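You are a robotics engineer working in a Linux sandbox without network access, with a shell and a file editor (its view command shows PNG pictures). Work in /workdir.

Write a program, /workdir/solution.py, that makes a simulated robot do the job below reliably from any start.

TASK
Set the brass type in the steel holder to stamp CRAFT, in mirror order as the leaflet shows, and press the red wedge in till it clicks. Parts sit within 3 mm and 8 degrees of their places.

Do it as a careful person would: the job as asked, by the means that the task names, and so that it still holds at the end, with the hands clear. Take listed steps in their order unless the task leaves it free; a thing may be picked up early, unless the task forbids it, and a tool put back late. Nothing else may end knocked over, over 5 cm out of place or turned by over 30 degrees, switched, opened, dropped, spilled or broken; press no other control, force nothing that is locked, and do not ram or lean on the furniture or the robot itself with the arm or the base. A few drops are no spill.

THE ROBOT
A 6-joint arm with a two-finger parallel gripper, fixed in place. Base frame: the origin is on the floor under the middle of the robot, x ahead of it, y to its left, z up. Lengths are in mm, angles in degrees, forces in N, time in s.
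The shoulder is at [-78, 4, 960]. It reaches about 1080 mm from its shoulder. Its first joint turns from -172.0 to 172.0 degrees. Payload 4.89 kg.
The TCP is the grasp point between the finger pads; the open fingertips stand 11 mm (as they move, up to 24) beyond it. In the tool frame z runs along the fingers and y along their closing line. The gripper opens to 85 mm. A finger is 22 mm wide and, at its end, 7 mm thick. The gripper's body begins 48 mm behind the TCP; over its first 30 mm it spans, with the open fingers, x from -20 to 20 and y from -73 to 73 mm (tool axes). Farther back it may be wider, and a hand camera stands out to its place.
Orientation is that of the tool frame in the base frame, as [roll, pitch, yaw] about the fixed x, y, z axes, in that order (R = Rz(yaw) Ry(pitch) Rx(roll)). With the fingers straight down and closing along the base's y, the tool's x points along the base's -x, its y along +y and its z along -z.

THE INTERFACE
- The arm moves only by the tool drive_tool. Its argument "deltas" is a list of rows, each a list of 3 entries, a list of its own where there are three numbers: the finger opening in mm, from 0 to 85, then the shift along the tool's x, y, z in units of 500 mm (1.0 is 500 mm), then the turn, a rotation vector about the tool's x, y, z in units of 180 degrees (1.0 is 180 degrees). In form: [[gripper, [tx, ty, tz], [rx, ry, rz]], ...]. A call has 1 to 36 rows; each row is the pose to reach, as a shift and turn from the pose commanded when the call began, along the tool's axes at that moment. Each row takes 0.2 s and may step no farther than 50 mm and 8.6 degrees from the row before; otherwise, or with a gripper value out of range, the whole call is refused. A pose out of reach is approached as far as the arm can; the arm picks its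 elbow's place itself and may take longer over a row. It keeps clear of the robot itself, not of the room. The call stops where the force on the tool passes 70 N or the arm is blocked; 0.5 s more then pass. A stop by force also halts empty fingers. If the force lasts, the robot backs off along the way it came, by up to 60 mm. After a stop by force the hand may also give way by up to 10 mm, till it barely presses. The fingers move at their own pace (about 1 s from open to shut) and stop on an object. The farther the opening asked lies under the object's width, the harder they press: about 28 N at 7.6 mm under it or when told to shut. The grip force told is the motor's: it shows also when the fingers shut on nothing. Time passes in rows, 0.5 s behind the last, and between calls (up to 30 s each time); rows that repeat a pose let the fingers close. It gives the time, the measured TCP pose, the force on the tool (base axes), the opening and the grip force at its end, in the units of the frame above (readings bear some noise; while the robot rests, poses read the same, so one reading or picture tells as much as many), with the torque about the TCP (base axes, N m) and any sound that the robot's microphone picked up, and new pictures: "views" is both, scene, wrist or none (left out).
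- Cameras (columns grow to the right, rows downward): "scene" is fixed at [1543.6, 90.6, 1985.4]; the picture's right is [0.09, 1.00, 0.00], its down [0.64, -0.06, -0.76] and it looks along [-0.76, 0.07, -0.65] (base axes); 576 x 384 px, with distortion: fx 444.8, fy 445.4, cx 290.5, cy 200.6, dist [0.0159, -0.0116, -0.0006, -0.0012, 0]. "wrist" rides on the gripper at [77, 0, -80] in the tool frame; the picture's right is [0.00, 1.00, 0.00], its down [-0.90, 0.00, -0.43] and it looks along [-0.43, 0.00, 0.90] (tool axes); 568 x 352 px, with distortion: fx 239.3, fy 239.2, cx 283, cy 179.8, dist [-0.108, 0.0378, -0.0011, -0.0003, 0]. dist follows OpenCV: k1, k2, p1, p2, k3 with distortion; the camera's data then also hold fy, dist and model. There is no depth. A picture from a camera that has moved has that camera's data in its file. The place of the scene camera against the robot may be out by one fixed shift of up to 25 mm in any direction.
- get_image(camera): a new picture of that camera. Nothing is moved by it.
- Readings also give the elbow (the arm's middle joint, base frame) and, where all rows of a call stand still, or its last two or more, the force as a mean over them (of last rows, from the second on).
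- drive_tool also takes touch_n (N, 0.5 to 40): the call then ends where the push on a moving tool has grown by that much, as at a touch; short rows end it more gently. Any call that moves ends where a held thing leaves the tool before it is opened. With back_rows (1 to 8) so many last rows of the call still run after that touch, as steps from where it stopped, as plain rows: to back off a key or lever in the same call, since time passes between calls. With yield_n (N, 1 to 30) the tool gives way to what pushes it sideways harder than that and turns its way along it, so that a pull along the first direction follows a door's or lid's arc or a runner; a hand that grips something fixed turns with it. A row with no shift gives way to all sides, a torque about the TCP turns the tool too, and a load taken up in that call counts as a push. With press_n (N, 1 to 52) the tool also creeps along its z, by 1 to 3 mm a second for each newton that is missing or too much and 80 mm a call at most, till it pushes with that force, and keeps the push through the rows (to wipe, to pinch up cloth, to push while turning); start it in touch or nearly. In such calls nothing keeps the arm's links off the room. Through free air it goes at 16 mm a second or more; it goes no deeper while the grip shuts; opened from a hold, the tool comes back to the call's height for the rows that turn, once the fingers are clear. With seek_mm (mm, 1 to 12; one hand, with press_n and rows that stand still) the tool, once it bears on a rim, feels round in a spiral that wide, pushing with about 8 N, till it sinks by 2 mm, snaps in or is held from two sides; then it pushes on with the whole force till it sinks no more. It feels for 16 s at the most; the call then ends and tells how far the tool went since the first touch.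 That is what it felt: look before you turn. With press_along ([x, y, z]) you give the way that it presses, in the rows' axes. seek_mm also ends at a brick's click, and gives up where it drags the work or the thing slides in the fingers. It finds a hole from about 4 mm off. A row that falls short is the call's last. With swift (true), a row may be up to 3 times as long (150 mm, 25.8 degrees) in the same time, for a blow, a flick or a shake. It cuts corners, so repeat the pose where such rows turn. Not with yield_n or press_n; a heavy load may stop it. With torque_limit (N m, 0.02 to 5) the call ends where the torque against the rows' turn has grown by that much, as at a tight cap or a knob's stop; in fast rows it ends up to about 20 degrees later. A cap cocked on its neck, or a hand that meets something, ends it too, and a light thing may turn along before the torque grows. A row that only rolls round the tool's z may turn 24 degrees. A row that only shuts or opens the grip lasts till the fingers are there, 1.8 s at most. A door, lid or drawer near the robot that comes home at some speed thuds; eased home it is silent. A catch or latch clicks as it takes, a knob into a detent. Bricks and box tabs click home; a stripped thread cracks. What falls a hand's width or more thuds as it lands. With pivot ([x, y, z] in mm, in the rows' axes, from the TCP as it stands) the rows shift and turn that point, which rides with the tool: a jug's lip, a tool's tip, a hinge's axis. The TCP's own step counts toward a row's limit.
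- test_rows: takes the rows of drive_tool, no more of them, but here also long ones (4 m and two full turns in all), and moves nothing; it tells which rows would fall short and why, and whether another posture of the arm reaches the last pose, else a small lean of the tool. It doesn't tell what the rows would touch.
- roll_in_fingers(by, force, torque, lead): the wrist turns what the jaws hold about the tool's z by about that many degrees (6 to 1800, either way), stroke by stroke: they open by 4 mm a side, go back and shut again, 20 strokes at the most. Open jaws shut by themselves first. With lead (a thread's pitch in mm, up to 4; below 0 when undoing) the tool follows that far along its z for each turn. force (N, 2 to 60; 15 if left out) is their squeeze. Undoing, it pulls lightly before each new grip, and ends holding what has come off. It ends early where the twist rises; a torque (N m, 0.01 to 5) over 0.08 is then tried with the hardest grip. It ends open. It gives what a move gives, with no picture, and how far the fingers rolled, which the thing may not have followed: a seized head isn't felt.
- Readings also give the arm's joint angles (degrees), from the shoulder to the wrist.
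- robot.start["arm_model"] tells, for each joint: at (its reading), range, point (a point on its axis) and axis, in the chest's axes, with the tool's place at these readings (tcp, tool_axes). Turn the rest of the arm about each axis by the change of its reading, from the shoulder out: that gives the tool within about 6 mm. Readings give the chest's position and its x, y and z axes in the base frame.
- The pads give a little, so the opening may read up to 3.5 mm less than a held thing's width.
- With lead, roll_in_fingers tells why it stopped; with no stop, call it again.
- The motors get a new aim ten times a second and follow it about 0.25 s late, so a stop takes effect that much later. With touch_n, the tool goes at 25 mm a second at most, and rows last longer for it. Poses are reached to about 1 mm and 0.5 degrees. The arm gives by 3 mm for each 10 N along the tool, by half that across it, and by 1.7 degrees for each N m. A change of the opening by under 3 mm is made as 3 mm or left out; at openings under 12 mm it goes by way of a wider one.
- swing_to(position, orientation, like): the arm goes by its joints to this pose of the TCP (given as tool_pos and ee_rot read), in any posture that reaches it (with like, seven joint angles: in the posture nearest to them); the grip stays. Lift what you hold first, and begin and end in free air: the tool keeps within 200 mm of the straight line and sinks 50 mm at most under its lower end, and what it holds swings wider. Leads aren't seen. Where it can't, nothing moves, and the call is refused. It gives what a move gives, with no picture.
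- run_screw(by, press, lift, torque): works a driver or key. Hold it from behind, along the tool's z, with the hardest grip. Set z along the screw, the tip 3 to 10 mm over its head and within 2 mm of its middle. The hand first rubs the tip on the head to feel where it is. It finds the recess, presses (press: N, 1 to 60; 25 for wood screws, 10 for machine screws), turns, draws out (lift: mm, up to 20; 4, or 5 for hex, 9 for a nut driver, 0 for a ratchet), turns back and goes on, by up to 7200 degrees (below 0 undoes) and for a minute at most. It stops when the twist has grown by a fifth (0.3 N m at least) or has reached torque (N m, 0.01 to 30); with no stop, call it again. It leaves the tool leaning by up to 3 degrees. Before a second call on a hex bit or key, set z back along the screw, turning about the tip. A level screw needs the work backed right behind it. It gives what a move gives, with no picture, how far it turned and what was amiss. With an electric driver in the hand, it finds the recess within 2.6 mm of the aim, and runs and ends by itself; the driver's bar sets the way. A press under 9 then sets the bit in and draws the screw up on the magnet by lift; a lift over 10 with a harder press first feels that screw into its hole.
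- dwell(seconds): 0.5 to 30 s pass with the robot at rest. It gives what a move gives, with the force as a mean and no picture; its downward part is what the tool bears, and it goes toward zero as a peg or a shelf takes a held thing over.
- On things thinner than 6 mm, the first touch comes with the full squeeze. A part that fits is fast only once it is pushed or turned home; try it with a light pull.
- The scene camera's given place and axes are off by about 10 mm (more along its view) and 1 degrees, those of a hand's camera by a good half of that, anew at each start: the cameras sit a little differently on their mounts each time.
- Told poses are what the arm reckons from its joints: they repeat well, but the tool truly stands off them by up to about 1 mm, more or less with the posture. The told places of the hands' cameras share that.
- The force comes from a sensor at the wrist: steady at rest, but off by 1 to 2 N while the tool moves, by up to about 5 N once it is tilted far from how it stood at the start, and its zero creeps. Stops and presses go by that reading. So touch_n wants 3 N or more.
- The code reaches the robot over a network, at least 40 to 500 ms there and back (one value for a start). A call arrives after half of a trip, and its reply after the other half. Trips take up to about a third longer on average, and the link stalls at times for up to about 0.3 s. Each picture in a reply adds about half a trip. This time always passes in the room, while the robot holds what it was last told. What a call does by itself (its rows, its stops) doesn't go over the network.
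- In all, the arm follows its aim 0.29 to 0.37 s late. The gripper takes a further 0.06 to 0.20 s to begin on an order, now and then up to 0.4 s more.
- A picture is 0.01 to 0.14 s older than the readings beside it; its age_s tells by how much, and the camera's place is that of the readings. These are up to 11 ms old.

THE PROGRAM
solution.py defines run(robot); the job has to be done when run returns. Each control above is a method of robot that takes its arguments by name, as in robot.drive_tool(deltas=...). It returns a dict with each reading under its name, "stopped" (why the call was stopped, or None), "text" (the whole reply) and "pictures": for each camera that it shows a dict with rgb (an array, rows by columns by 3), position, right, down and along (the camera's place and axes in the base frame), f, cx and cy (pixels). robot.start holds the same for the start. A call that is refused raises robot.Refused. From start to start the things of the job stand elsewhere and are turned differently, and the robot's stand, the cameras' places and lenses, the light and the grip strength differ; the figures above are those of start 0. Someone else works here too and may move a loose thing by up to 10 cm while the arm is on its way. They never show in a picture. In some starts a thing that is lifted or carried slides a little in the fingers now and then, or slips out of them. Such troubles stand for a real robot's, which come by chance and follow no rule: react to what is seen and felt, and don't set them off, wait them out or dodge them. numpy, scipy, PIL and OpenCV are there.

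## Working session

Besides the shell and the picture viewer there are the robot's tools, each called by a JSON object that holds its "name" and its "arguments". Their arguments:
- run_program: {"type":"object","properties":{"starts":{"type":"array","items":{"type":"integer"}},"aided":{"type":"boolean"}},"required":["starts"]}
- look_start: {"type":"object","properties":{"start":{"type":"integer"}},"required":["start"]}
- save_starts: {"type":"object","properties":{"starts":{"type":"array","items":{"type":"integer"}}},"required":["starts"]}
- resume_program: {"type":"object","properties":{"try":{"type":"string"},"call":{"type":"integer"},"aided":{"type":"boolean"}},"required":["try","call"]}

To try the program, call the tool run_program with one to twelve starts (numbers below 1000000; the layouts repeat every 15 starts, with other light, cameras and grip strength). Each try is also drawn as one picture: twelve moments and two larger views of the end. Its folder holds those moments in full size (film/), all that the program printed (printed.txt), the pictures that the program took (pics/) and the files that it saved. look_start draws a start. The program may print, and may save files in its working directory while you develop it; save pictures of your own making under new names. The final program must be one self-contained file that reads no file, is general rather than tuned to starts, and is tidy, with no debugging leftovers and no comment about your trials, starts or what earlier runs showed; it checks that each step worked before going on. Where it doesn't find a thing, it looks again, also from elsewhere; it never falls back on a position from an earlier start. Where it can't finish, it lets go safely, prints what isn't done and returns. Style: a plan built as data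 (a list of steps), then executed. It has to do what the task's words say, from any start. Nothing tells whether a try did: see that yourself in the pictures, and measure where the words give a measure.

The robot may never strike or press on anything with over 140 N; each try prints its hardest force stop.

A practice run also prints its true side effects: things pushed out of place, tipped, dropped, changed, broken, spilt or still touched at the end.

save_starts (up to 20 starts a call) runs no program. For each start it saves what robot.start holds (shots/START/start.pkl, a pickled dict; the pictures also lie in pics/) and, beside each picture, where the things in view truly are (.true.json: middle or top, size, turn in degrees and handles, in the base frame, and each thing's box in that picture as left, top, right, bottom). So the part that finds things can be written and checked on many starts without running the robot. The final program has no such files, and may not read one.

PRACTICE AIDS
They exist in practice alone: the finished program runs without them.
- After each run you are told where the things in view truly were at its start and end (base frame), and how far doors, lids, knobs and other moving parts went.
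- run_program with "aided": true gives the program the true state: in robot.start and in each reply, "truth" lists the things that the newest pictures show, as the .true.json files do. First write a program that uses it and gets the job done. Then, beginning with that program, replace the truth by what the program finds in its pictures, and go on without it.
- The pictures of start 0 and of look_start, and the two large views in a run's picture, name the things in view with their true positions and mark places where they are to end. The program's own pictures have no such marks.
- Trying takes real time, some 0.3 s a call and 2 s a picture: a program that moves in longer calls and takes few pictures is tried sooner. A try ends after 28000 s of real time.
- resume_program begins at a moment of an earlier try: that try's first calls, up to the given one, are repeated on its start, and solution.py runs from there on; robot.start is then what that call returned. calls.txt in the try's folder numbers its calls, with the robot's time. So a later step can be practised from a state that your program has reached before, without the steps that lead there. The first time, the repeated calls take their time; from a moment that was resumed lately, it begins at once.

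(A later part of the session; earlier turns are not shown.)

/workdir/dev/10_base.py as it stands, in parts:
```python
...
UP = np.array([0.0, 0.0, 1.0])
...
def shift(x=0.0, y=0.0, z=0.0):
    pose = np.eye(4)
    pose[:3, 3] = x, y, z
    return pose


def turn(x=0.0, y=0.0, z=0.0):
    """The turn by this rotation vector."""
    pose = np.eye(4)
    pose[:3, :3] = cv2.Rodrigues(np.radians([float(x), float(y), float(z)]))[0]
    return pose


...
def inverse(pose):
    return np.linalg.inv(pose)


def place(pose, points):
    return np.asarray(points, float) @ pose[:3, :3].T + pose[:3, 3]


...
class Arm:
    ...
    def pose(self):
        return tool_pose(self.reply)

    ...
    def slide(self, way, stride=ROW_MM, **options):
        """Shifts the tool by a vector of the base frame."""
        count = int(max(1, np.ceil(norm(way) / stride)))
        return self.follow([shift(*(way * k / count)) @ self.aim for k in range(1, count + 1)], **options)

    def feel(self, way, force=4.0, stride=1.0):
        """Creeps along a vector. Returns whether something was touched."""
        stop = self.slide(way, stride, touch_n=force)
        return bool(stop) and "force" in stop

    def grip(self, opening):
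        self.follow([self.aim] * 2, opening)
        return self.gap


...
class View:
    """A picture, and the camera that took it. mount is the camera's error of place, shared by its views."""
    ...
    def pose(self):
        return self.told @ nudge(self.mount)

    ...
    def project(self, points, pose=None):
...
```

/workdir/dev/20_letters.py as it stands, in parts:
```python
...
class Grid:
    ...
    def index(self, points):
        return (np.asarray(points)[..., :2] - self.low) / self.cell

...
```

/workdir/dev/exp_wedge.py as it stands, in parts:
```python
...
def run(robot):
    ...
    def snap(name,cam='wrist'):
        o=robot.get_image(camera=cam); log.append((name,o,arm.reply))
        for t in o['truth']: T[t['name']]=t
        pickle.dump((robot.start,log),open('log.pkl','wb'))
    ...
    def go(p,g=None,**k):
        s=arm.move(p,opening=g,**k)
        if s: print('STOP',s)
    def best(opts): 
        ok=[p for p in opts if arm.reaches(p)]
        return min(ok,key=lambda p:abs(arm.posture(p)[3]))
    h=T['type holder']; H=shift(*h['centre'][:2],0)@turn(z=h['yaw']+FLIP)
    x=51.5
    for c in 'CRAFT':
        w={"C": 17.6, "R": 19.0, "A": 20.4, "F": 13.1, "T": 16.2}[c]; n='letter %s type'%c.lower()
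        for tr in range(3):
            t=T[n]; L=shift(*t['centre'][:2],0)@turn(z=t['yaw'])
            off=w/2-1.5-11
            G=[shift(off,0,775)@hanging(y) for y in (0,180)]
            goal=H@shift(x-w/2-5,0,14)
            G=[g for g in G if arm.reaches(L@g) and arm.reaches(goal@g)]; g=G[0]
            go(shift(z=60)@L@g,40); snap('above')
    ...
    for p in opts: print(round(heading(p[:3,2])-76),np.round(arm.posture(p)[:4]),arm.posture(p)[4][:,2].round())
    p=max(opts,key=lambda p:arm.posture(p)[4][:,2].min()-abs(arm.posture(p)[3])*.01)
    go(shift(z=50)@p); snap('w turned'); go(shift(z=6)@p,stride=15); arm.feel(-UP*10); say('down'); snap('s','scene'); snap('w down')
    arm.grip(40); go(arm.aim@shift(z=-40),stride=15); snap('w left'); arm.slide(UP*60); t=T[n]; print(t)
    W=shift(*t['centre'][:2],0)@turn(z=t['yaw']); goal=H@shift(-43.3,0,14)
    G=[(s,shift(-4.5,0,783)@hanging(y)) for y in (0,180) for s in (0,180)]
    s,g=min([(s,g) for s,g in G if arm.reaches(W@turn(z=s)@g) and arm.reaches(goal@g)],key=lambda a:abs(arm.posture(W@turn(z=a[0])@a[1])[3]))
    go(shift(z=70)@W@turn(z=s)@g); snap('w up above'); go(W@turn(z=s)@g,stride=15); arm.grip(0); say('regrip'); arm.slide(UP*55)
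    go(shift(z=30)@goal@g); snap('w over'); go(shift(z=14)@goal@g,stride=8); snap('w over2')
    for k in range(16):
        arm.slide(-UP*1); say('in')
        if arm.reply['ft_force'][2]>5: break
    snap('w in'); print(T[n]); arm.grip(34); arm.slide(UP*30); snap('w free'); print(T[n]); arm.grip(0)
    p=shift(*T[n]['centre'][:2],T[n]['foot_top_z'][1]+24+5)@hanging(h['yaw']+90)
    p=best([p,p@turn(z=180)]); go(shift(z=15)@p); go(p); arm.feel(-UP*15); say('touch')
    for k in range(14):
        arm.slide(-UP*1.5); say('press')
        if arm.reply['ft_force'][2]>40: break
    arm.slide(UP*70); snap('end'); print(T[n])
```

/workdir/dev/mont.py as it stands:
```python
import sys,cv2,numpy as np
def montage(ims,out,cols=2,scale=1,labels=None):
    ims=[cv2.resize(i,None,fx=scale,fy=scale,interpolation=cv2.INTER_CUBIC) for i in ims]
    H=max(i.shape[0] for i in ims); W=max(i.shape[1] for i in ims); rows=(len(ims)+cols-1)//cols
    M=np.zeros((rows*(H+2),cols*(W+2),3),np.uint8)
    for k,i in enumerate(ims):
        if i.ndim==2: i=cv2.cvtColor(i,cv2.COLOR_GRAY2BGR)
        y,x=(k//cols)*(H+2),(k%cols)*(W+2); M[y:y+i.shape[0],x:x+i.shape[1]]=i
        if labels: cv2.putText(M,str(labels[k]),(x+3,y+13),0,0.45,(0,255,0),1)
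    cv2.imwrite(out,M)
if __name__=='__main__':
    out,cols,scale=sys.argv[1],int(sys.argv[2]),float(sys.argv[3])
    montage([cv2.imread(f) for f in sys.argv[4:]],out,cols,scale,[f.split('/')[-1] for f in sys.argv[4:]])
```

{"name": "run_program", "arguments": {"starts": [13], "aided": true}}

```text
start 13: the program ran to its end; ended at 190 s after 136 calls; force stops 0; side effects: none; picture: runs/007_start13/film.png
truly, at the start (base frame, mm): type holder middle [422.0, 622.0, 752.0], turned 94.0 degrees; letter c type middle [316.0, 571.0, 752.0], turned -117.0 degrees; letter r type middle [358.0, 701.0, 752.0], turned 92.0 degrees; letter a type middle [250.0, 802.0, 752.0], turned 85.0 degrees; letter f type middle [356.0, 755.0, 752.0], turned 52.0 degrees; letter t type middle [298.0, 827.0, 752.0], turned -163.0 degrees; locking wedge middle [119.0, 827.0, 748.0], turned 158.0 degrees; letter e type middle [122.0, 665.0, 762.0], turned 0.0 degrees; type board middle [145.0, 690.0, 747.0], turned 0.0 degrees; letter g type middle [122.0, 715.0, 762.0], turned -180.0 degrees; letter j type middle [168.0, 765.0, 762.0], turned 0.0 degrees
truly, at the end (base frame, mm): type holder middle [422.0, 622.0, 752.0], turned 94.0 degrees; letter c type middle [419.0, 665.0, 766.0], turned 94.0 degrees; letter r type middle [420.0, 647.0, 766.0], turned 94.0 degrees; letter a type middle [422.0, 627.0, 766.0], turned 94.0 degrees; letter f type middle [368.0, 727.0, 752.0], turned 60.0 degrees; letter t type middle [424.0, 601.0, 766.0], turned 94.0 degrees; locking wedge middle [425.0, 579.0, 769.0], turned -86.0 degrees; type board middle [145.0, 690.0, 747.0], turned 0.0 degrees; letter e type middle [122.0, 665.0, 762.0], turned 0.0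 degrees; leaflet middle [321.0, 986.0, 873.0], turned -7.0 degrees; cracked strap middle [644.0, 914.0, 746.0], turned 8.0 degrees
8 769.4] [-1.8 -1.1  1.1] gap 21.2 None stopped in row 7: the force on the tool 
STOP out of reach
{'name': 'locking wedge', 'centre': [227.0, 678.0, 755.0], 'size': [16.0, 21.0, 30.0], 'yaw': 30.0, 'tilt': 0, 'foot_top_z': [740.0, 770.0]}
regrip [231.4 680.3 783.3] [ 0.5 -1.2 -0.2] gap 21.2 None 
in [425.2 573.4 809.9] [-0.5 -0.9 -0.5] gap 21.2 None 
in [425.3 573.6 808.6] [ 0.1 -1.2 -1.6] gap 21.2 None 
in [425.3 573.7 807.5] [-0.2 -1.6 -0.3] gap 21.2 None 
in [425.3 573.7 807.5] [-0.1 -1.  -0.2] gap 21.2 None 
in [425.  573.4 806.7] [ 0.2 -0.4  0. ] gap 21.2 None 
in [425.4 573.4 805.5] [-0.4 -0.7  0.8] gap 21.2 None 
in [425.1 573.5 804.4] [-0.6 -0.9  0.4] gap 21.2 None 
in [425.2 573.5 803.2] [-0.5 -1.3  0.3] gap 21.2 None 
in [425.1 573.4 802.5] [ 0.1 -1.5  0.1] gap 21.2 None 
in [425.2 573.5 801.3] [ 0.2 -0.7 -0.2] gap 21.2 None 
in [425.1 573.2 800.1] [ 0.2 -1.  -0.5] gap 21.2 None 
in [425.2 573.3 799. ] [-0.7 -1.2 -0.3] gap 21.2 None 
in [425.3 573.5 798.2] [-1.2 -1.4  0.5] gap 21.2 None 
in [425.3 573.5 798.2] [-1.4 -1.7  2.2] gap 21.2 None 
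in [425.3 573.5 798.2] [-1.5 -2.1  4.4] gap 21.2 None 
in [425.4 573.5 798.1] [-2.  -2.4  6.3] gap 21.2 None 
{'name': 'locking wedge', 'centre': [425.0, 579.0, 770.0], 'size': [16.0, 21.0, 30.0], 'yaw': -86.0, 'tilt': 0, 'foot_top_z': [755.0, 785.0]}
{'name': 'locking wedge', 'centre': [425.0, 579.0, 770.0], 'size': [16.0, 21.0, 30.0], 'yaw': -86.0, 'tilt': 0, 'foot_top_z': [755.0, 785.0]}
touch [425.1 579.1 809. ] [-0.5 -1.5  1.3] gap 0.0 None stopped in row 8: the force on the tool 
press [425.2 578.7 808.9] [-1.3 -1.4  5. ] gap 0.0 None 
press [425.2 578.9 808.8] [-1.9 -2.1  6.8] gap 0.0 None 
press [425.3 579.  808.8] [-1.8 -2.5  9.2] gap 0.0 None 
press [425.3 579.1 808.7] [-2.4 -2.4 13. ] gap 0.0 None 
press [425.  579.  808.6] [-1.2 -1.7 14.2] gap 0.0 None 
press [425.  579.  807.6] [-4.3 -4.  17.3] gap 0.0 snap 
press [425.  579.  807.6] [-4.6 -4.5 19.6] gap 0.0 None 
press [425.  579.  807.6] [-4.8 -5.2 23.8] gap 0.0 None 
press [425.1 579.  807.6] [-5.4 -5.7 25.9] gap 0.0 None 
press [425.1 579.1 807.5] [-6.  -6.5 30. ] gap 0.0 None 
press [425.2 579.1 807.5] [-6.4 -4.5 31.5] gap 0.0 None 
press [425.2 579.1 807.5] [-7.  -5.5 36. ] gap 0.0 None 
press [425.3 579.2 807.5] [-7.4 -6.  38.2] gap 0.0 None 
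press [425.3 579.2 807.5] [-8.2 -6.6 41.8] gap 0.0 None 
{'name': 'locking wedge', 'centre': [425.0, 579.0, 769.0], 'size': [16.0, 21.0, 30.0], 'yaw': -86.0, 'tilt': 0, 'foot_top_z': [754.0, 784.0]}
```

```bash
cd /workdir && head -48 runs/007_start13/printed.txt | cut -c1-200; ls runs/007_start13 runs/007_start13/pics | head -80 | tr '\n' ' '
```

```text
C [419.7 661.5 788.9] [-0.1 -1.1 -0.5] gap 22.1 None stopped in row 6: the force on the tool 
R [420.4 644.6 789.4] [-0.2 -2.4 -0.6] gap 22.1 None stopped in row 5: the force on the tool 
A [421.9 625.2 788.9] [ 0.3 -1.7  0.4] gap 22.1 None stopped in row 8: the force on the tool 
STOP stopped in row 4: the held thing left the tool; the commanded pose is now the measured one
F [423.4 605.9 785.5] [-0.3 -1.8 -0.9] gap 0.0 None 
T [424.1 595.5 789.3] [ 0.1 -1.1  0. ] gap 22.1 None stopped in row 5: the force on the tool 
{'name': 'locking wedge', 'centre': [119.0, 827.0, 748.0], 'size': [16.0, 21.0, 30.0], 'yaw': 158.0, 'tilt': 90, 'foot_top_z': [740.0, 756.0]}
pick (np.float64(67.14208514928471), np.float64(65.55478583753097), np.float64(60.00370816361372), np.float64(-90.99061006397933)) [130.12620625 822.50472088 764.85640646]
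grip [130.3 822.7 766.1] [ 0.9 -0.6  4. ] gap 21.6 None 
104 [50. 60. 48. 31.] [888. 962. 962.]
-241 [53. 42. 58. 21.] [888. 969. 969.]
-226 [56. 17. 67. 14.] [888. 972. 972.]
-136 [ 78.  20. 126. -25.] [888. 967. 967.]
-121 [ 80.  44. 135. -35.] [888. 959. 959.]
-106 [ 82.  63. 143. -51.] [888. 943. 943.]
-91 [ 83.  79. 149. -74.] [888. 913. 913.]
-76 [  83.   90.  149. -103.] [888. 869. 869.]
-61 [  82.   97.  143. -130.] [888. 832. 832.]
-46 [  79.  104.  131. -150.] [888. 813. 813.]
-31 [  74.  109.  115. -164.] [888. 805. 805.]
14 [ 53. 116.  59. 160.] [888. 807. 807.]
29 [ 49. 114.  44. 143.] [888. 819. 819.]
44 [ 46. 110.  34. 120.] [888. 845. 845.]
59 [ 45. 104.  30.  90.] [888. 888. 888.]
74 [46. 92. 33. 63.] [888. 927. 927.]
89 [47. 77. 40. 44.] [888. 951. 951.]
down [244.3 687.8 769.4] [-1.8 -1.1  1.1] gap 21.2 None stopped in row 7: the force on the tool 
STOP out of reach
{'name': 'locking wedge', 'centre': [227.0, 678.0, 755.0], 'size': [16.0, 21.0, 30.0], 'yaw': 30.0, 'tilt': 0, 'foot_top_z': [740.0, 770.0]}
regrip [231.4 680.3 783.3] [ 0.5 -1.2 -0.2] gap 21.2 None 
in [425.2 573.4 809.9] [-0.5 -0.9 -0.5] gap 21.2 None 
in [425.3 573.6 808.6] [ 0.1 -1.2 -1.6] gap 21.2 None 
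in [425.3 573.7 807.5] [-0.2 -1.6 -0.3] gap 21.2 None 
in [425.3 573.7 807.5] [-0.1 -1.  -0.2] gap 21.2 None 
in [425.  573.4 806.7] [ 0.2 -0.4  0. ] gap 21.2 None 
in [425.4 573.4 805.5] [-0.4 -0.7  0.8] gap 21.2 None 
in [425.1 573.5 804.4] [-0.6 -0.9  0.4] gap 21.2 None 
in [425.2 573.5 803.2] [-0.5 -1.3  0.3] gap 21.2 None 
in [425.1 573.4 802.5] [ 0.1 -1.5  0.1] gap 21.2 None 
in [425.2 573.5 801.3] [ 0.2 -0.7 -0.2] gap 21.2 None 
in [425.1 573.2 800.1] [ 0.2 -1.  -0.5] gap 21.2 None 
in [425.2 573.3 799. ] [-0.7 -1.2 -0.3] gap 21.2 None 
in [425.3 573.5 798.2] [-1.2 -1.4  0.5] gap 21.2 None 
in [425.3 573.5 798.2] [-1.4 -1.7  2.2] gap 21.2 None 
in [425.3 573.5 798.2] [-1.5 -2.1  4.4] gap 21.2 None 
in [425.4 573.5 798.1] [-2.  -2.4  6.3] gap 21.2 None 
{'name': 'locking wedge', 'centre': [425.0, 579.0, 770.0], 'size': [16.0, 21.0, 30.0], 'yaw': -86.0, 'tilt': 0, 'foot_top_z': [755.0, 785.0]}
{'name': 'locking wedge', 'centre': [425.0, 579.0, 770.0], 'size': [16.0, 21.0, 30.0], 'yaw': -86.0, 'tilt': 0, 'foot_top_z': [755.0, 785.0]}
runs/007_start13: calls.txt film film.png log.pkl pics printed.txt solution.py  runs/007_start13/pics: 000_scene.json 000_scene.png 000_wrist.json 000_wrist.png 002_wrist.json 002_wrist.png 009_wrist.json 009_wrist.png 019_wrist.json 019_wrist.png 025_wrist.json 025_wrist.png 035_wrist.json 035_wrist.png 041_wrist.json 041_wrist.png 051_wrist.json 051_wrist.png 057_wrist.json 057_wrist.png 067_wrist.json 067_wrist.png 073_wrist.json 073_wrist.png 085_wrist.json 085_wrist.png 087_wrist.json 087_wrist.png 090_wrist.json 090_wrist.png 091_scene.json 091_scene.png 093_wrist.json 093_wrist.png 098_wrist.json 098_wrist.png 101_scene.json 101_scene.png 102_wrist.json 102_wrist.png 105_wrist.json 105_wrist.png 108_wrist.json 108_wrist.png 114_wrist.json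 114_wrist.png 117_wrist.json 117_wrist.png 135_wrist.json 135_wrist.png 139_wrist.json 139_wrist.png 161_wrist.json 161_wrist.png 
```

View /workdir/runs/007_start13/film.png

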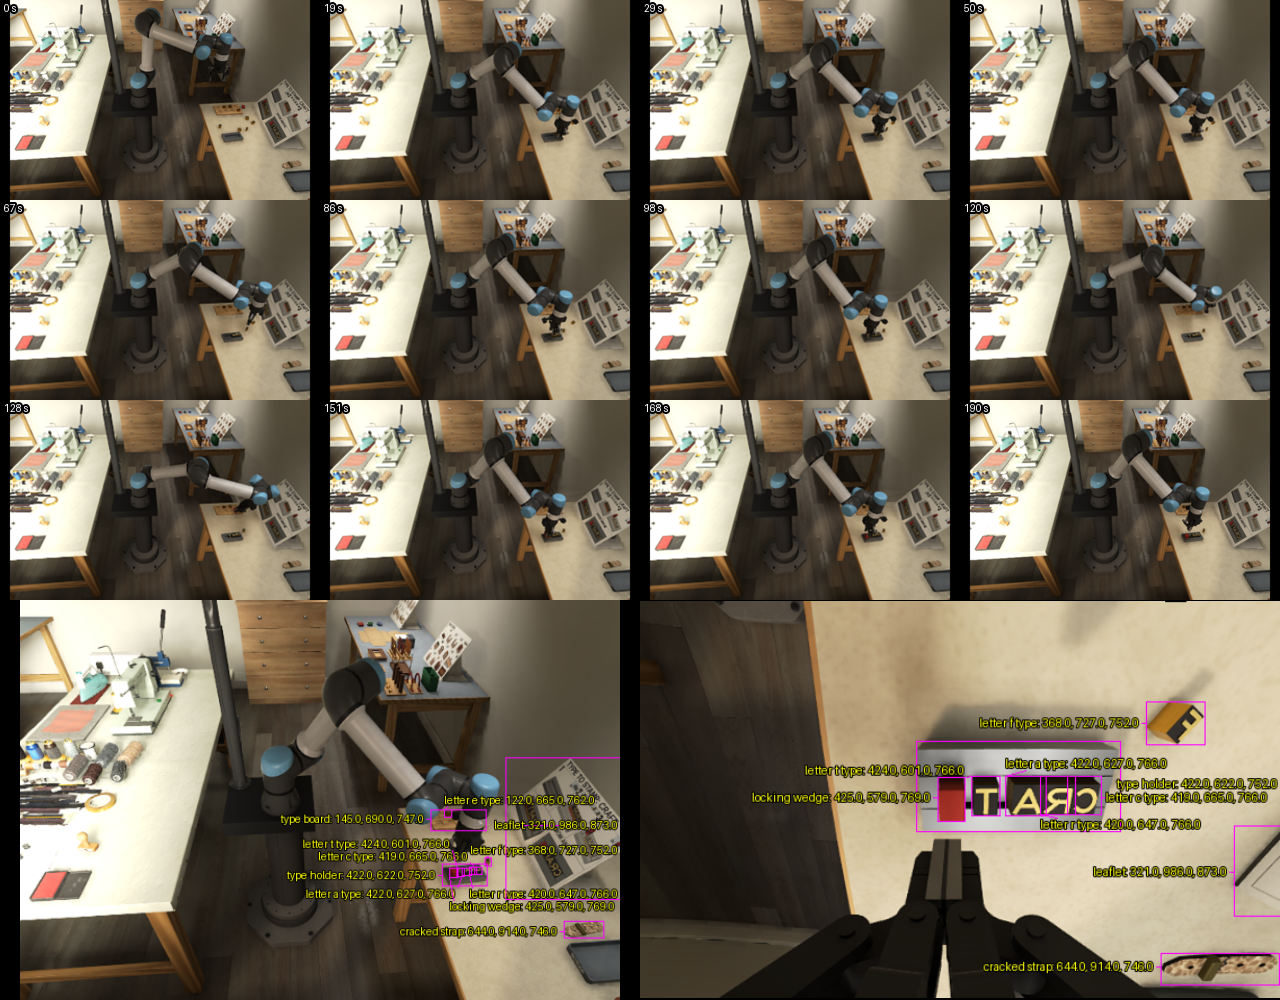

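```bash
cd /workdir && sed -i 's/^FLIP=0/FLIP=180/' dev/exp_wedge.py && sed -i 's/    for p in opts: print.*//; s/arm.slide(-UP\*1); say(.in.)/arm.slide(-UP*1)/' dev/exp_wedge.py && sed -i "s/        if arm.reply\['ft_force'\]\[2\]>40: break/        if arm.reply['ft_force'][2]>30: break/" dev/exp_wedge.py && cat dev/10_base.py dev/exp_wedge.py > solution.py; cd runs/007_start13/pics; python ../../../dev/mont.py ../../../pics/m.png 3 1 087_wrist.png 090_wrist.png 091_scene.png 093_wrist.png 102_wrist.png 101_scene.png 105_wrist.png 108_wrist.png 114_wrist.png 117_wrist.png 135_wrist.png 161_wrist.png
```

```text
(no output)
```

{"name": "run_program", "arguments": {"starts": [13], "aided": true}}

```text
start 13: the program ran to its end; ended at 198 s after 136 calls; force stops 0; side effects: none; picture: runs/008_start13/film.png
truly, at the start (base frame, mm): type holder middle [422.0, 622.0, 752.0], turned 94.0 degrees; letter c type middle [316.0, 571.0, 752.0], turned -117.0 degrees; letter r type middle [358.0, 701.0, 752.0], turned 92.0 degrees; letter a type middle [250.0, 802.0, 752.0], turned 85.0 degrees; letter f type middle [356.0, 755.0, 752.0], turned 52.0 degrees; letter t type middle [298.0, 827.0, 752.0], turned -163.0 degrees; locking wedge middle [119.0, 827.0, 748.0], turned 158.0 degrees; letter e type middle [122.0, 665.0, 762.0], turned 0.0 degrees; type board middle [145.0, 690.0, 747.0], turned 0.0 degrees; letter g type middle [122.0, 715.0, 762.0], turned -180.0 degrees; letter j type middle [168.0, 765.0, 762.0], turned 0.0 degrees
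truly, at the end (base frame, mm): type holder middle [422.0, 622.0, 752.0], turned 94.0 degrees; letter c type middle [425.0, 580.0, 766.0], turned -86.0 degrees; letter r type middle [356.0, 690.0, 749.0], turned -18.0 degrees; letter a type middle [423.0, 614.0, 766.0], turned -87.0 degrees; letter f type middle [357.0, 756.0, 752.0], turned 52.0 degrees; letter t type middle [420.0, 645.0, 766.0], turned -86.0 degrees; locking wedge middle [419.0, 664.0, 769.0], turned 94.0 degrees; letter j type middle [168.0, 765.0, 762.0], turned 0.0 degrees; type board middle [145.0, 690.0, 747.0], turned 0.0 degrees; leaflet middle [321.0, 986.0, 873.0], turned -7.0 degrees; cracked strap middle [644.0, 914.0, 746.0], turned 8.0 degrees; scrap tray middle [750.0, 910.0, 752.0], turned 0.0 degrees
C [425.1 582.4 789.1] [-0.6 -1.3 -0.6] gap 22.1 None stopped in row 8: the force on the tool 
STOP stopped in row 1: the held thing left the tool; the commanded pose is now the measured one
R [423.4 599.  785.1] [ 1.  -1.1 -0.1] gap 0.0 None 
A [422.4 615.5 789.2] [ 0.6 -0.9 -0.6] gap 22.1 None stopped in row 4: the force on the tool 
F [420.9 635.8 785. ] [-0.7 -0.8 -0.2] gap 0.0 None 
T [419.5 649.4 789.3] [-0.2 -0.8  0. ] gap 22.1 None stopped in row 8: the force on the tool 
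{'name': 'locking wedge', 'centre': [119.0, 827.0, 748.0], 'size': [16.0, 21.0, 30.0], 'yaw': 158.0, 'tilt': 90, 'foot_top_z': [740.0, 756.0]}
pick (np.float64(67.14208514928471), np.float64(65.55478583753097), np.float64(60.00370816361372), np.float64(-90.99061006397933)) [130.12620625 822.50472088 764.85640646]
grip [130.6 822.6 766.3] [ 0.7 -1.4  4.6] gap 21.6 None 
down [243.8 687.2 768.1] [-2.  -0.7  0.8] gap 21.2 None stopped in row 9: the force on the tool 
STOP out of reach
{'name': 'locking wedge', 'centre': [228.0, 678.0, 755.0], 'size': [16.0, 21.0, 30.0], 'yaw': 30.0, 'tilt': 0, 'foot_top_z': [740.0, 770.0]}
regrip [231.8 679.9 782.7] [ 0.3 -0.2  0.2] gap 21.2 None 
{'name': 'locking wedge', 'centre': [419.0, 664.0, 769.0], 'size': [16.0, 21.0, 30.0], 'yaw': 94.0, 'tilt': 0, 'foot_top_z': [754.0, 784.0]}
{'name': 'locking wedge', 'centre': [419.0, 664.0, 769.0], 'size': [16.0, 21.0, 30.0], 'yaw': 94.0, 'tilt': 0, 'foot_top_z': [754.0, 784.0]}
touch [419.  663.6 807.8] [ 0.  -1.1  0.8] gap 0.0 None stopped in row 8: the force on the tool 
press [419.  663.6 807.8] [-0.7 -2.   5.2] gap 0.0 None 
press [418.9 663.7 807.7] [-1.1 -2.3  6.8] gap 0.0 None 
press [418.9 663.7 807.7] [-1.5 -2.5  8.6] gap 0.0 None 
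press [419.  663.8 807.7] [-2.4 -3.6 12.8] gap 0.0 None 
press [419.  663.6 807.7] [-2.  -1.7 13.8] gap 0.0 None 
press [419.  663.8 807.7] [-3.2 -4.7 18.6] gap 0.0 None 
press [419.  663.7 807.7] [-2.9 -3.1 20. ] gap 0.0 None 
press [419.1 663.7 807.6] [-3.6 -3.7 24. ] gap 0.0 None 
press [419.1 663.8 807.6] [-4.2 -4.2 25.7] gap 0.0 None 
press [419.1 663.8 807.6] [-4.9 -5.1 30. ] gap 0.0 None 
press [419.2 663.8 807.6] [-5.2 -5.7 31.9] gap 0.0 None 
{'name': 'locking wedge', 'centre': [419.0, 664.0, 769.0], 'size': [16.0, 21.0, 30.0], 'yaw': 94.0, 'tilt': 0, 'foot_top_z': [754.0, 784.0]}
```

View /workdir/pics/m.png

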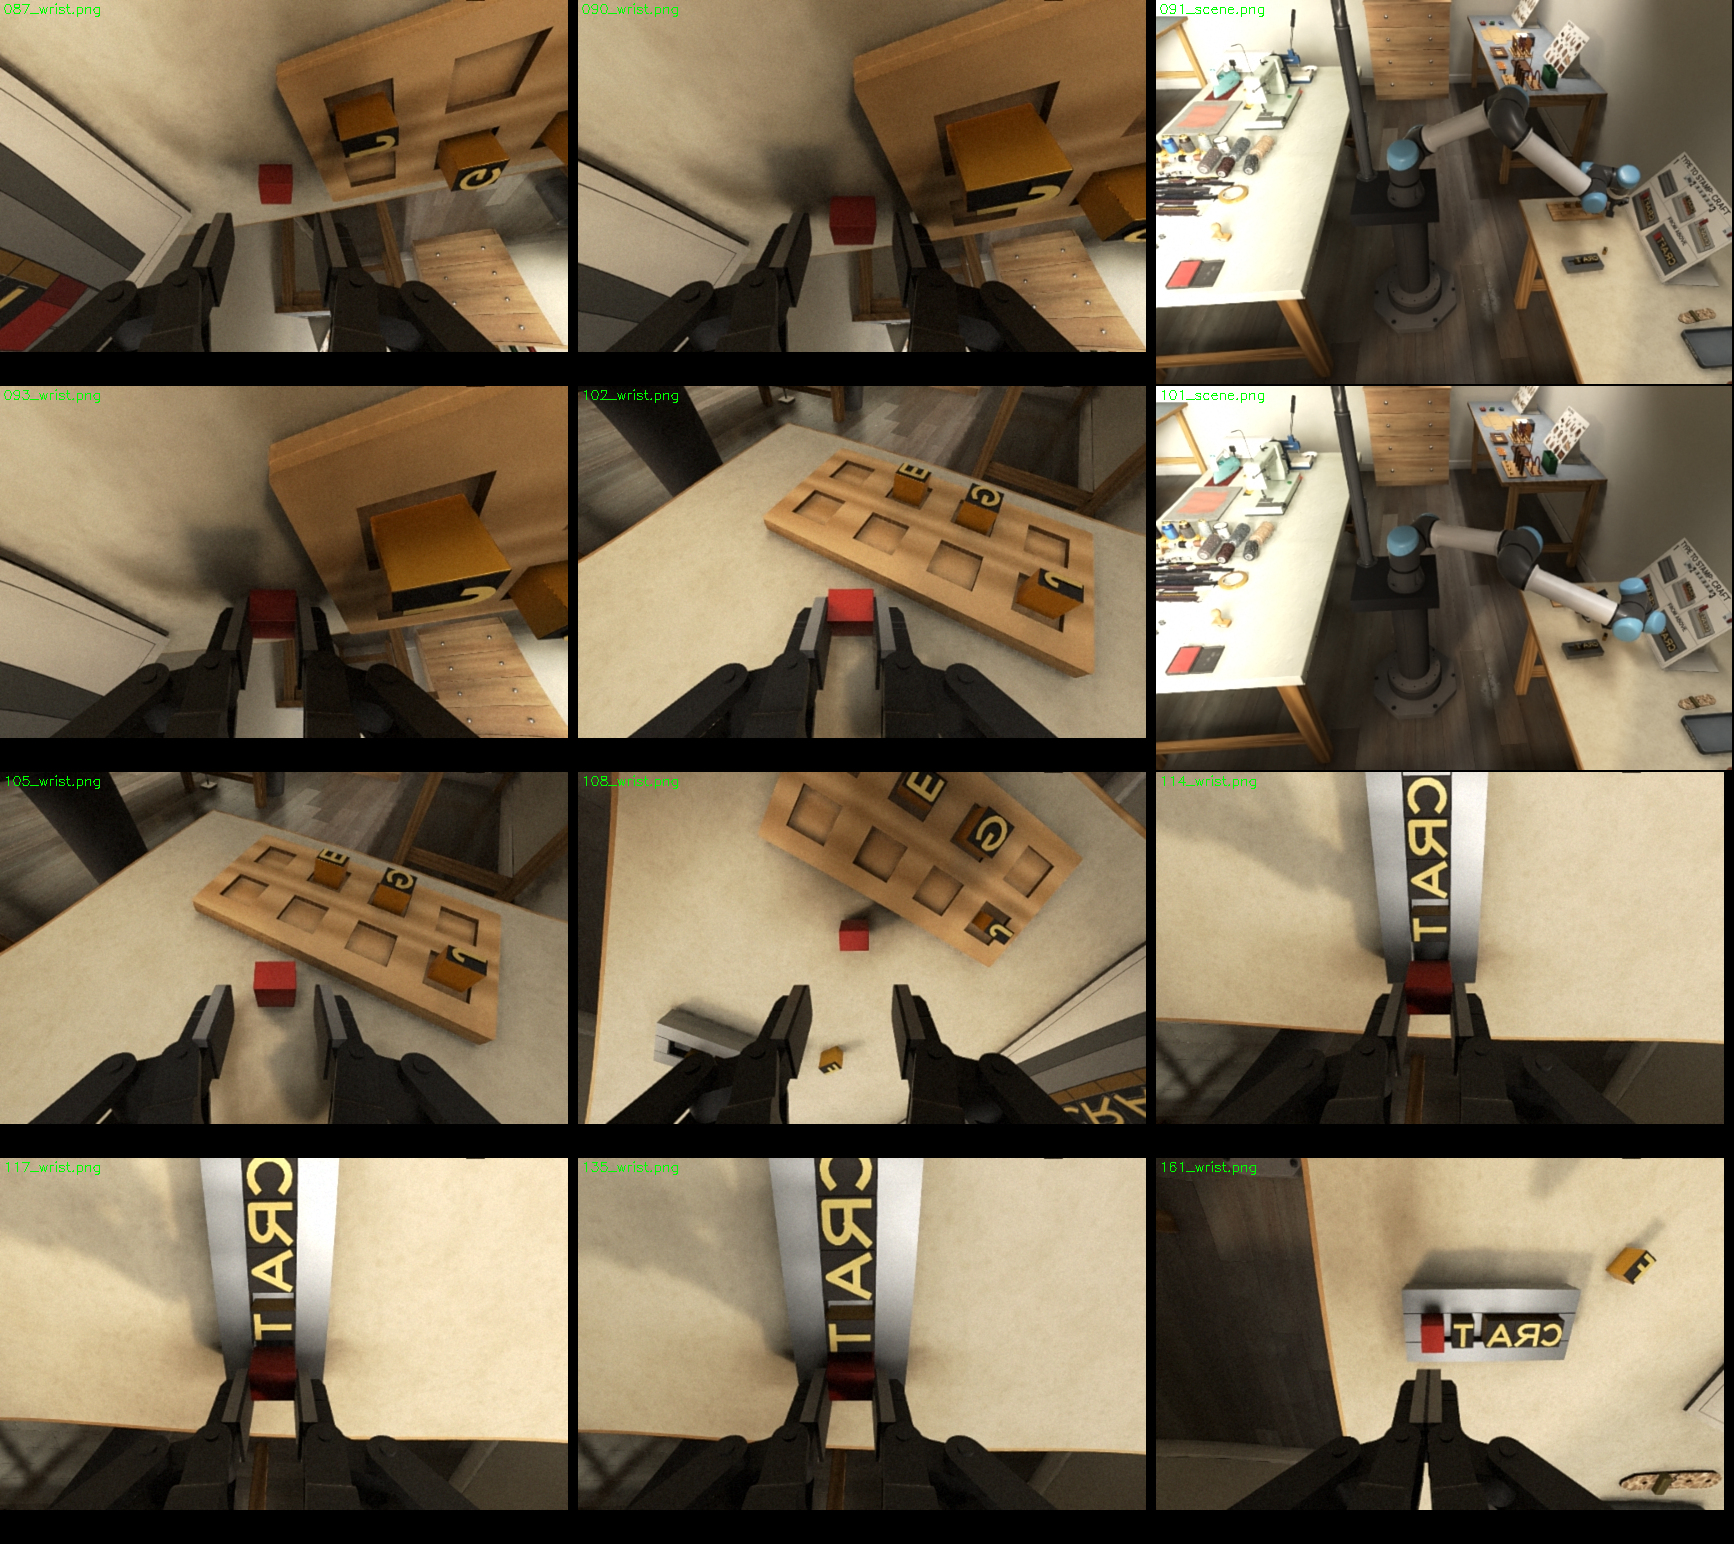

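```bash
cd /workdir && cat > dev/look_holder.py <<'E'
import pickle,sys
sys.path.insert(0,'/workdir/dev')
from mont import montage
for f in ('10_base','20_letters'): exec(open(f'/workdir/dev/{f}.py').read())
mounts=pickle.load(open('/workdir/data/learn.pkl','rb'))[1]
ims=[];lab=[]
for s in (1,3,6,13):
    start,L=pickle.load(open(f'/workdir/data/{s}.pkl','rb'))
    h=[t for t in start['truth'] if t['name']=='type holder'][0]
    H=shift(*h['centre'][:2],764)@turn(z=h['yaw'])
    for name,o,rep in L:
        if name!='holder': continue
        v=View(o['pictures']['wrist'],mounts[s])
        X,Y=np.meshgrid(np.arange(-85,85,.4),np.arange(55,-55,-.4)); P=place(H,np.stack([X,Y,0*X],-1))
        uv=v.project(P).astype(np.float32); ims.append(cv2.remap(np.uint8(v.rgb),uv[...,0],uv[...,1],cv2.INTER_CUBIC)[...,::-1]); lab.append('%d %s'%(s,place(inverse(H),v.eye).round()))
montage(ims,'pics/m.png',4,1,lab)
E
python dev/look_holder.py; python - <<'E'
import pickle
L=pickle.load(open('/workdir/runs/003_start0/log.pkl','rb'))
print([l[0] for l in L])
E
```

```text
['leaf', 'leaf2', 'leaf4', 'holder_a', 'holder_b', 'holder_c', 'holder_d', 'holder_e', 'locking wedge', 'letter c type', 'letter r type', 'letter a type', 'letter f type', 'letter t type', 'w1', 'w2', 'w3']
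```

View /workdir/pics/m.png

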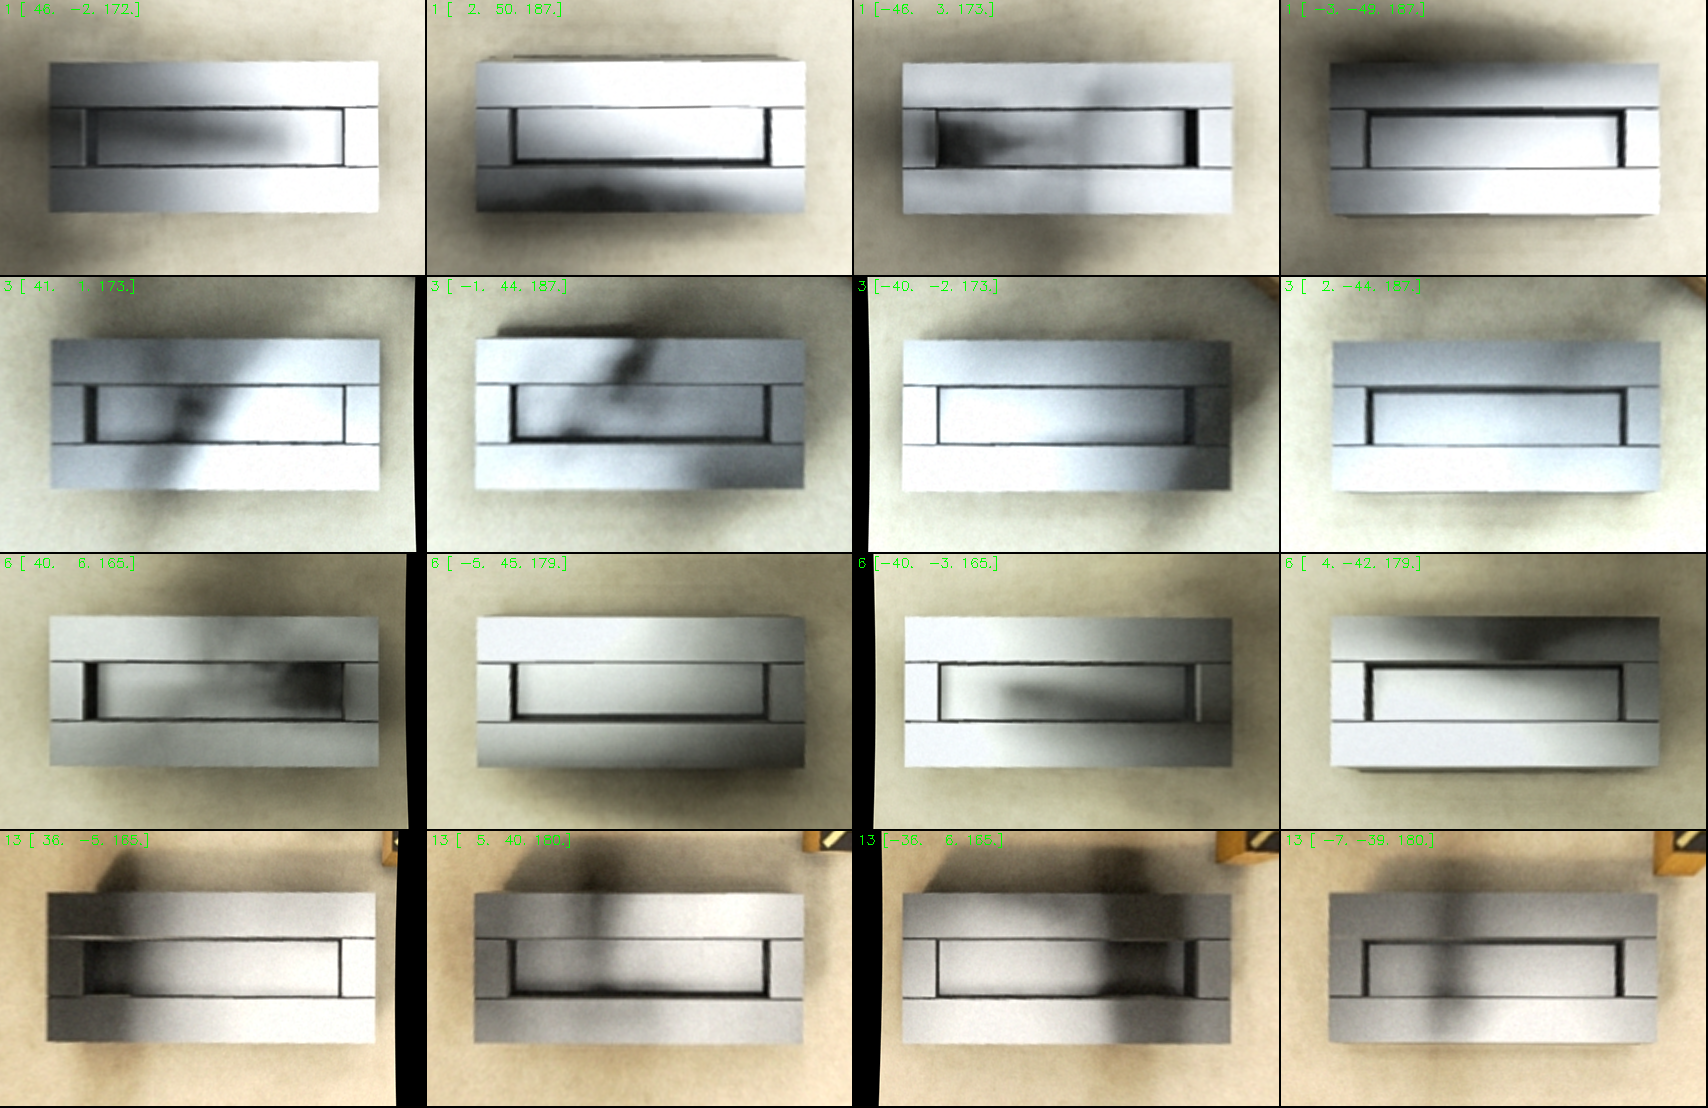

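```bash
cd /workdir && python - <<'E'
import pickle,sys,cv2
sys.path.insert(0,'dev')
from mont import montage
L=pickle.load(open('/workdir/runs/003_start0/log.pkl','rb'))
montage([l[1]['pictures']['wrist']['rgb'][...,::-1].copy() for l in L[:8]],'pics/m.png',2,1.45,[l[0] for l in L])
E
```

```text
(no output)
```

View /workdir/pics/m.png

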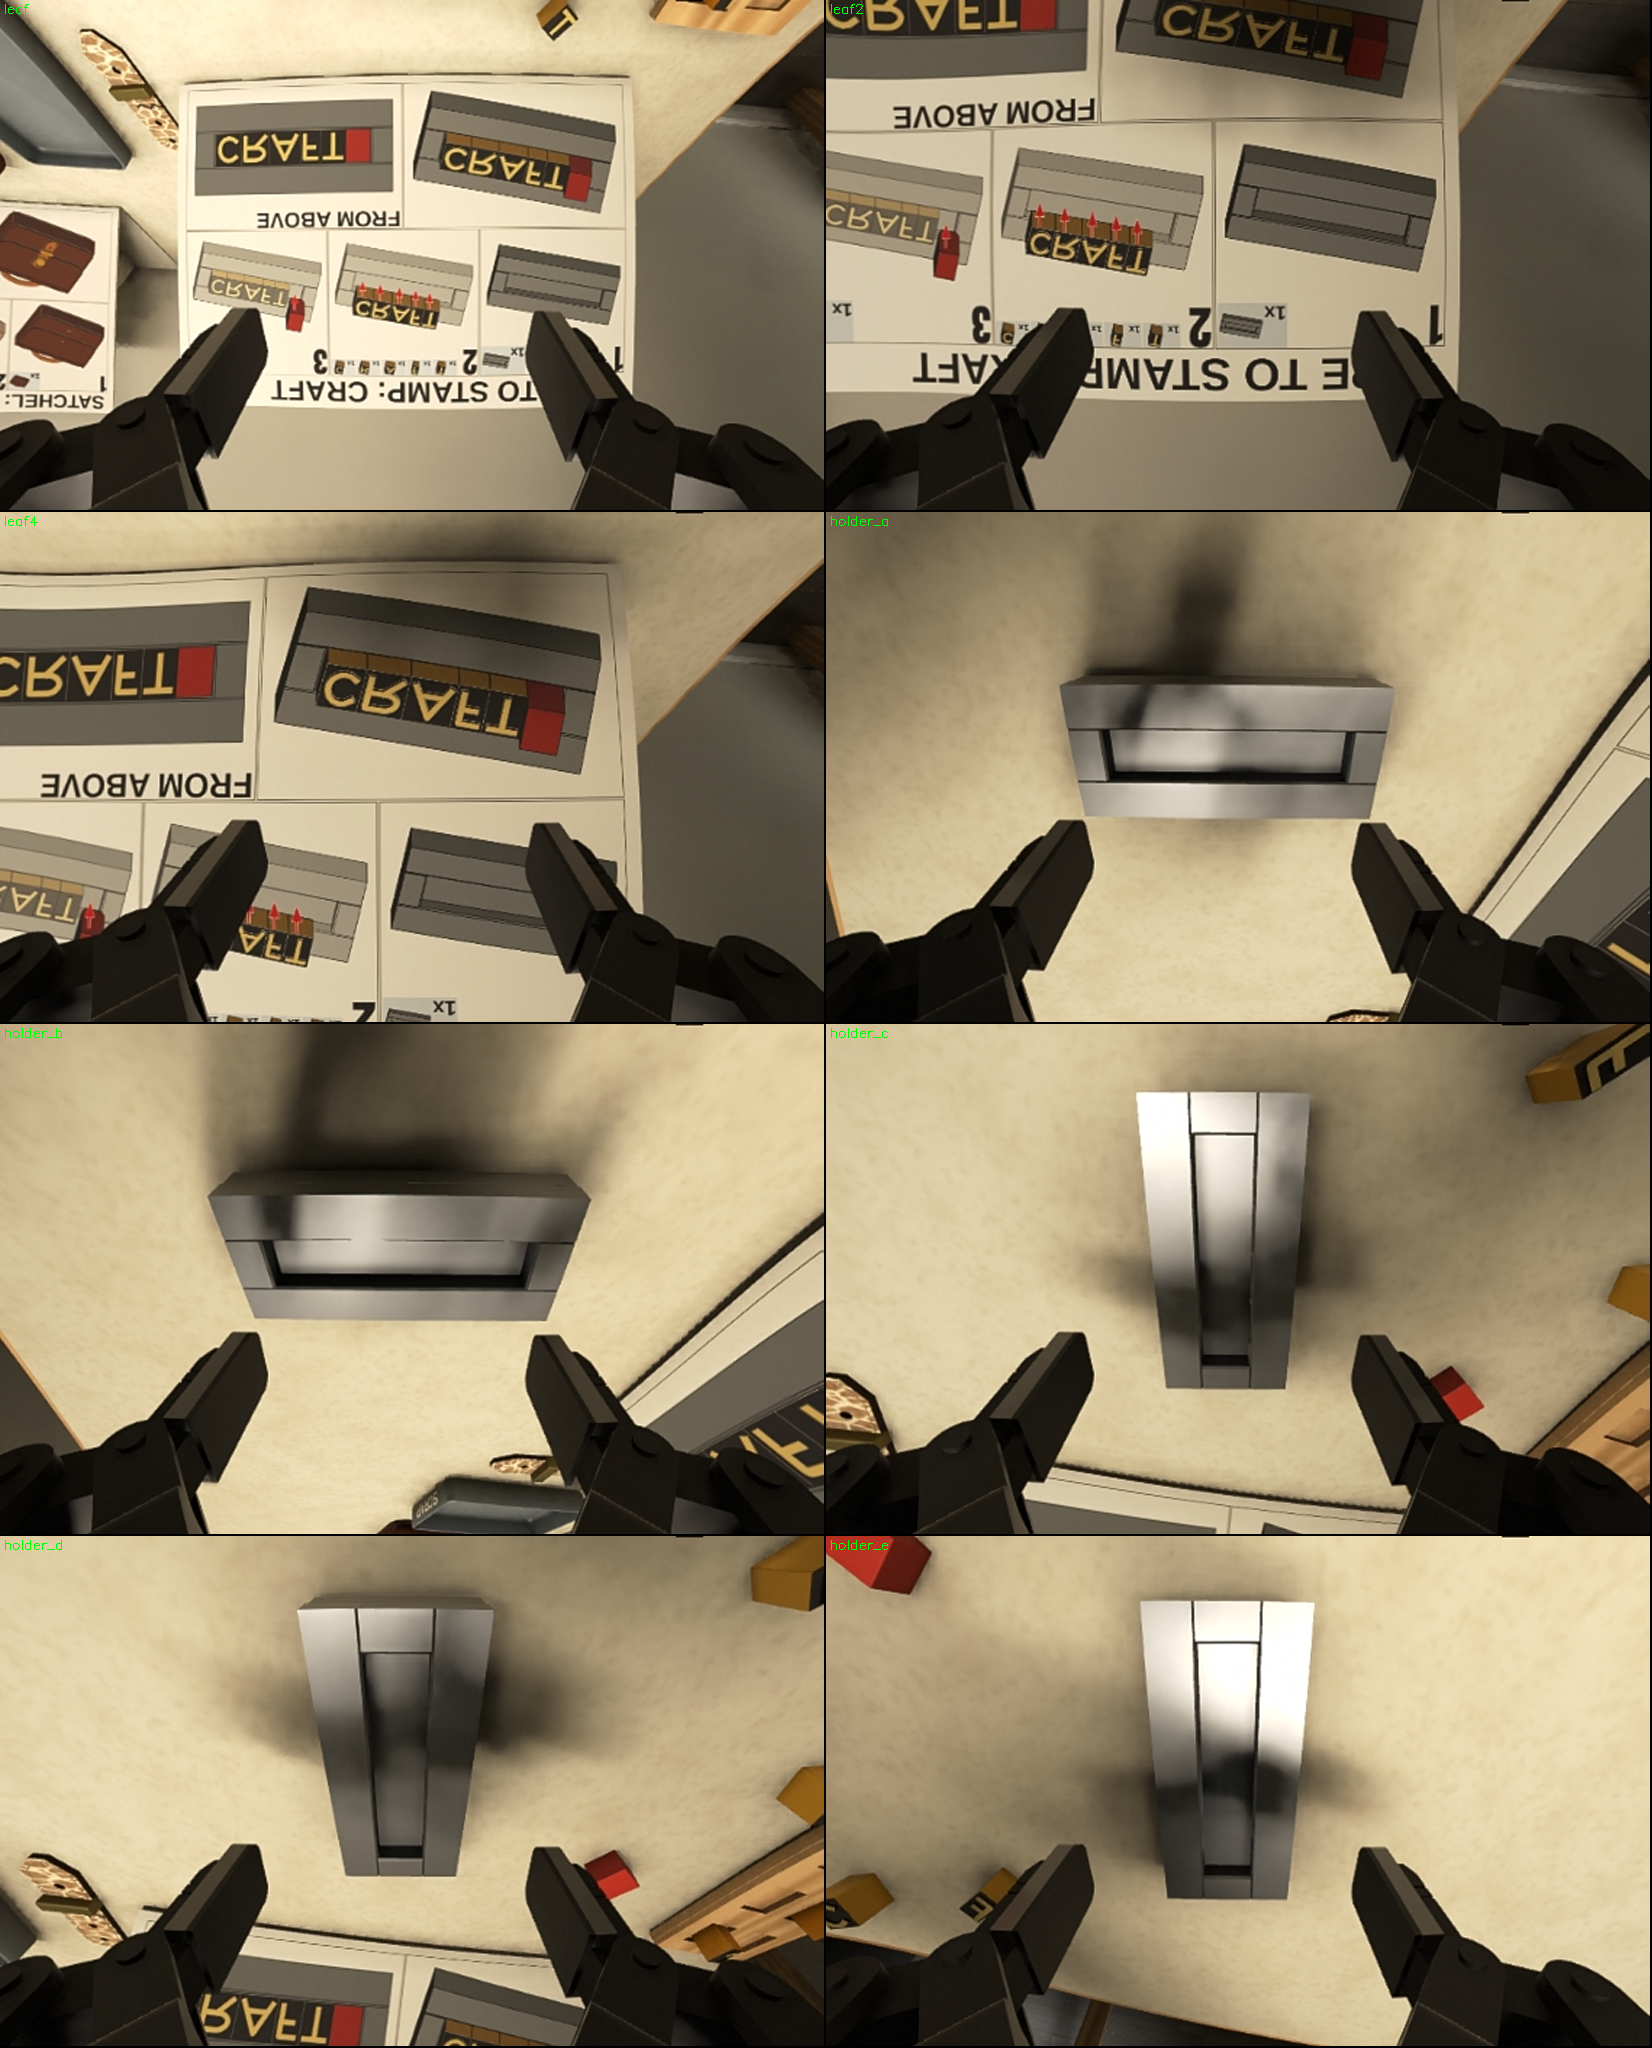

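```bash
cd /workdir && grep -i -n "snap\|heard\|click" runs/008_start13/calls.txt runs/007_start13/calls.txt | cut -c1-200; python - <<'E'
s=open('/workdir/dev/exp_wedge.py').read()
s=s.replace("for c in 'CRAFT':","for c in '':").replace('FLIP=180','FLIP=0')
i=s.index("    go(shift(z=30)@goal@g); snap('w over')")
s=s[:i]+'''    g0=g
    for flip in (0,180):
        for x in (-42.5,-40,-36,0,40,42.5):
            p=H@shift(x,0,14)@turn(z=flip)@g0
            go(shift(z=22)@p); go(shift(z=12)@p,stride=8); arm.feel(-UP*8,4,1); z=[]
            for k in range(12):
                arm.slide(-UP*1); arm.grip(0); z.append((round(arm.pose[2,3],1),round(arm.reply['ft_force'][2])))
                if arm.reply['ft_force'][2]>5: break
            print(flip,x,[(float(a),b) for a,b in z[-3:]],arm.gap,arm.sounds)
            arm.slide(UP*22,8)
    snap('end')
'''
open('/workdir/dev/exp_probe.py','w').write(s)
E
cat dev/10_base.py dev/exp_probe.py > solution.py
```

```text
(no output)
```

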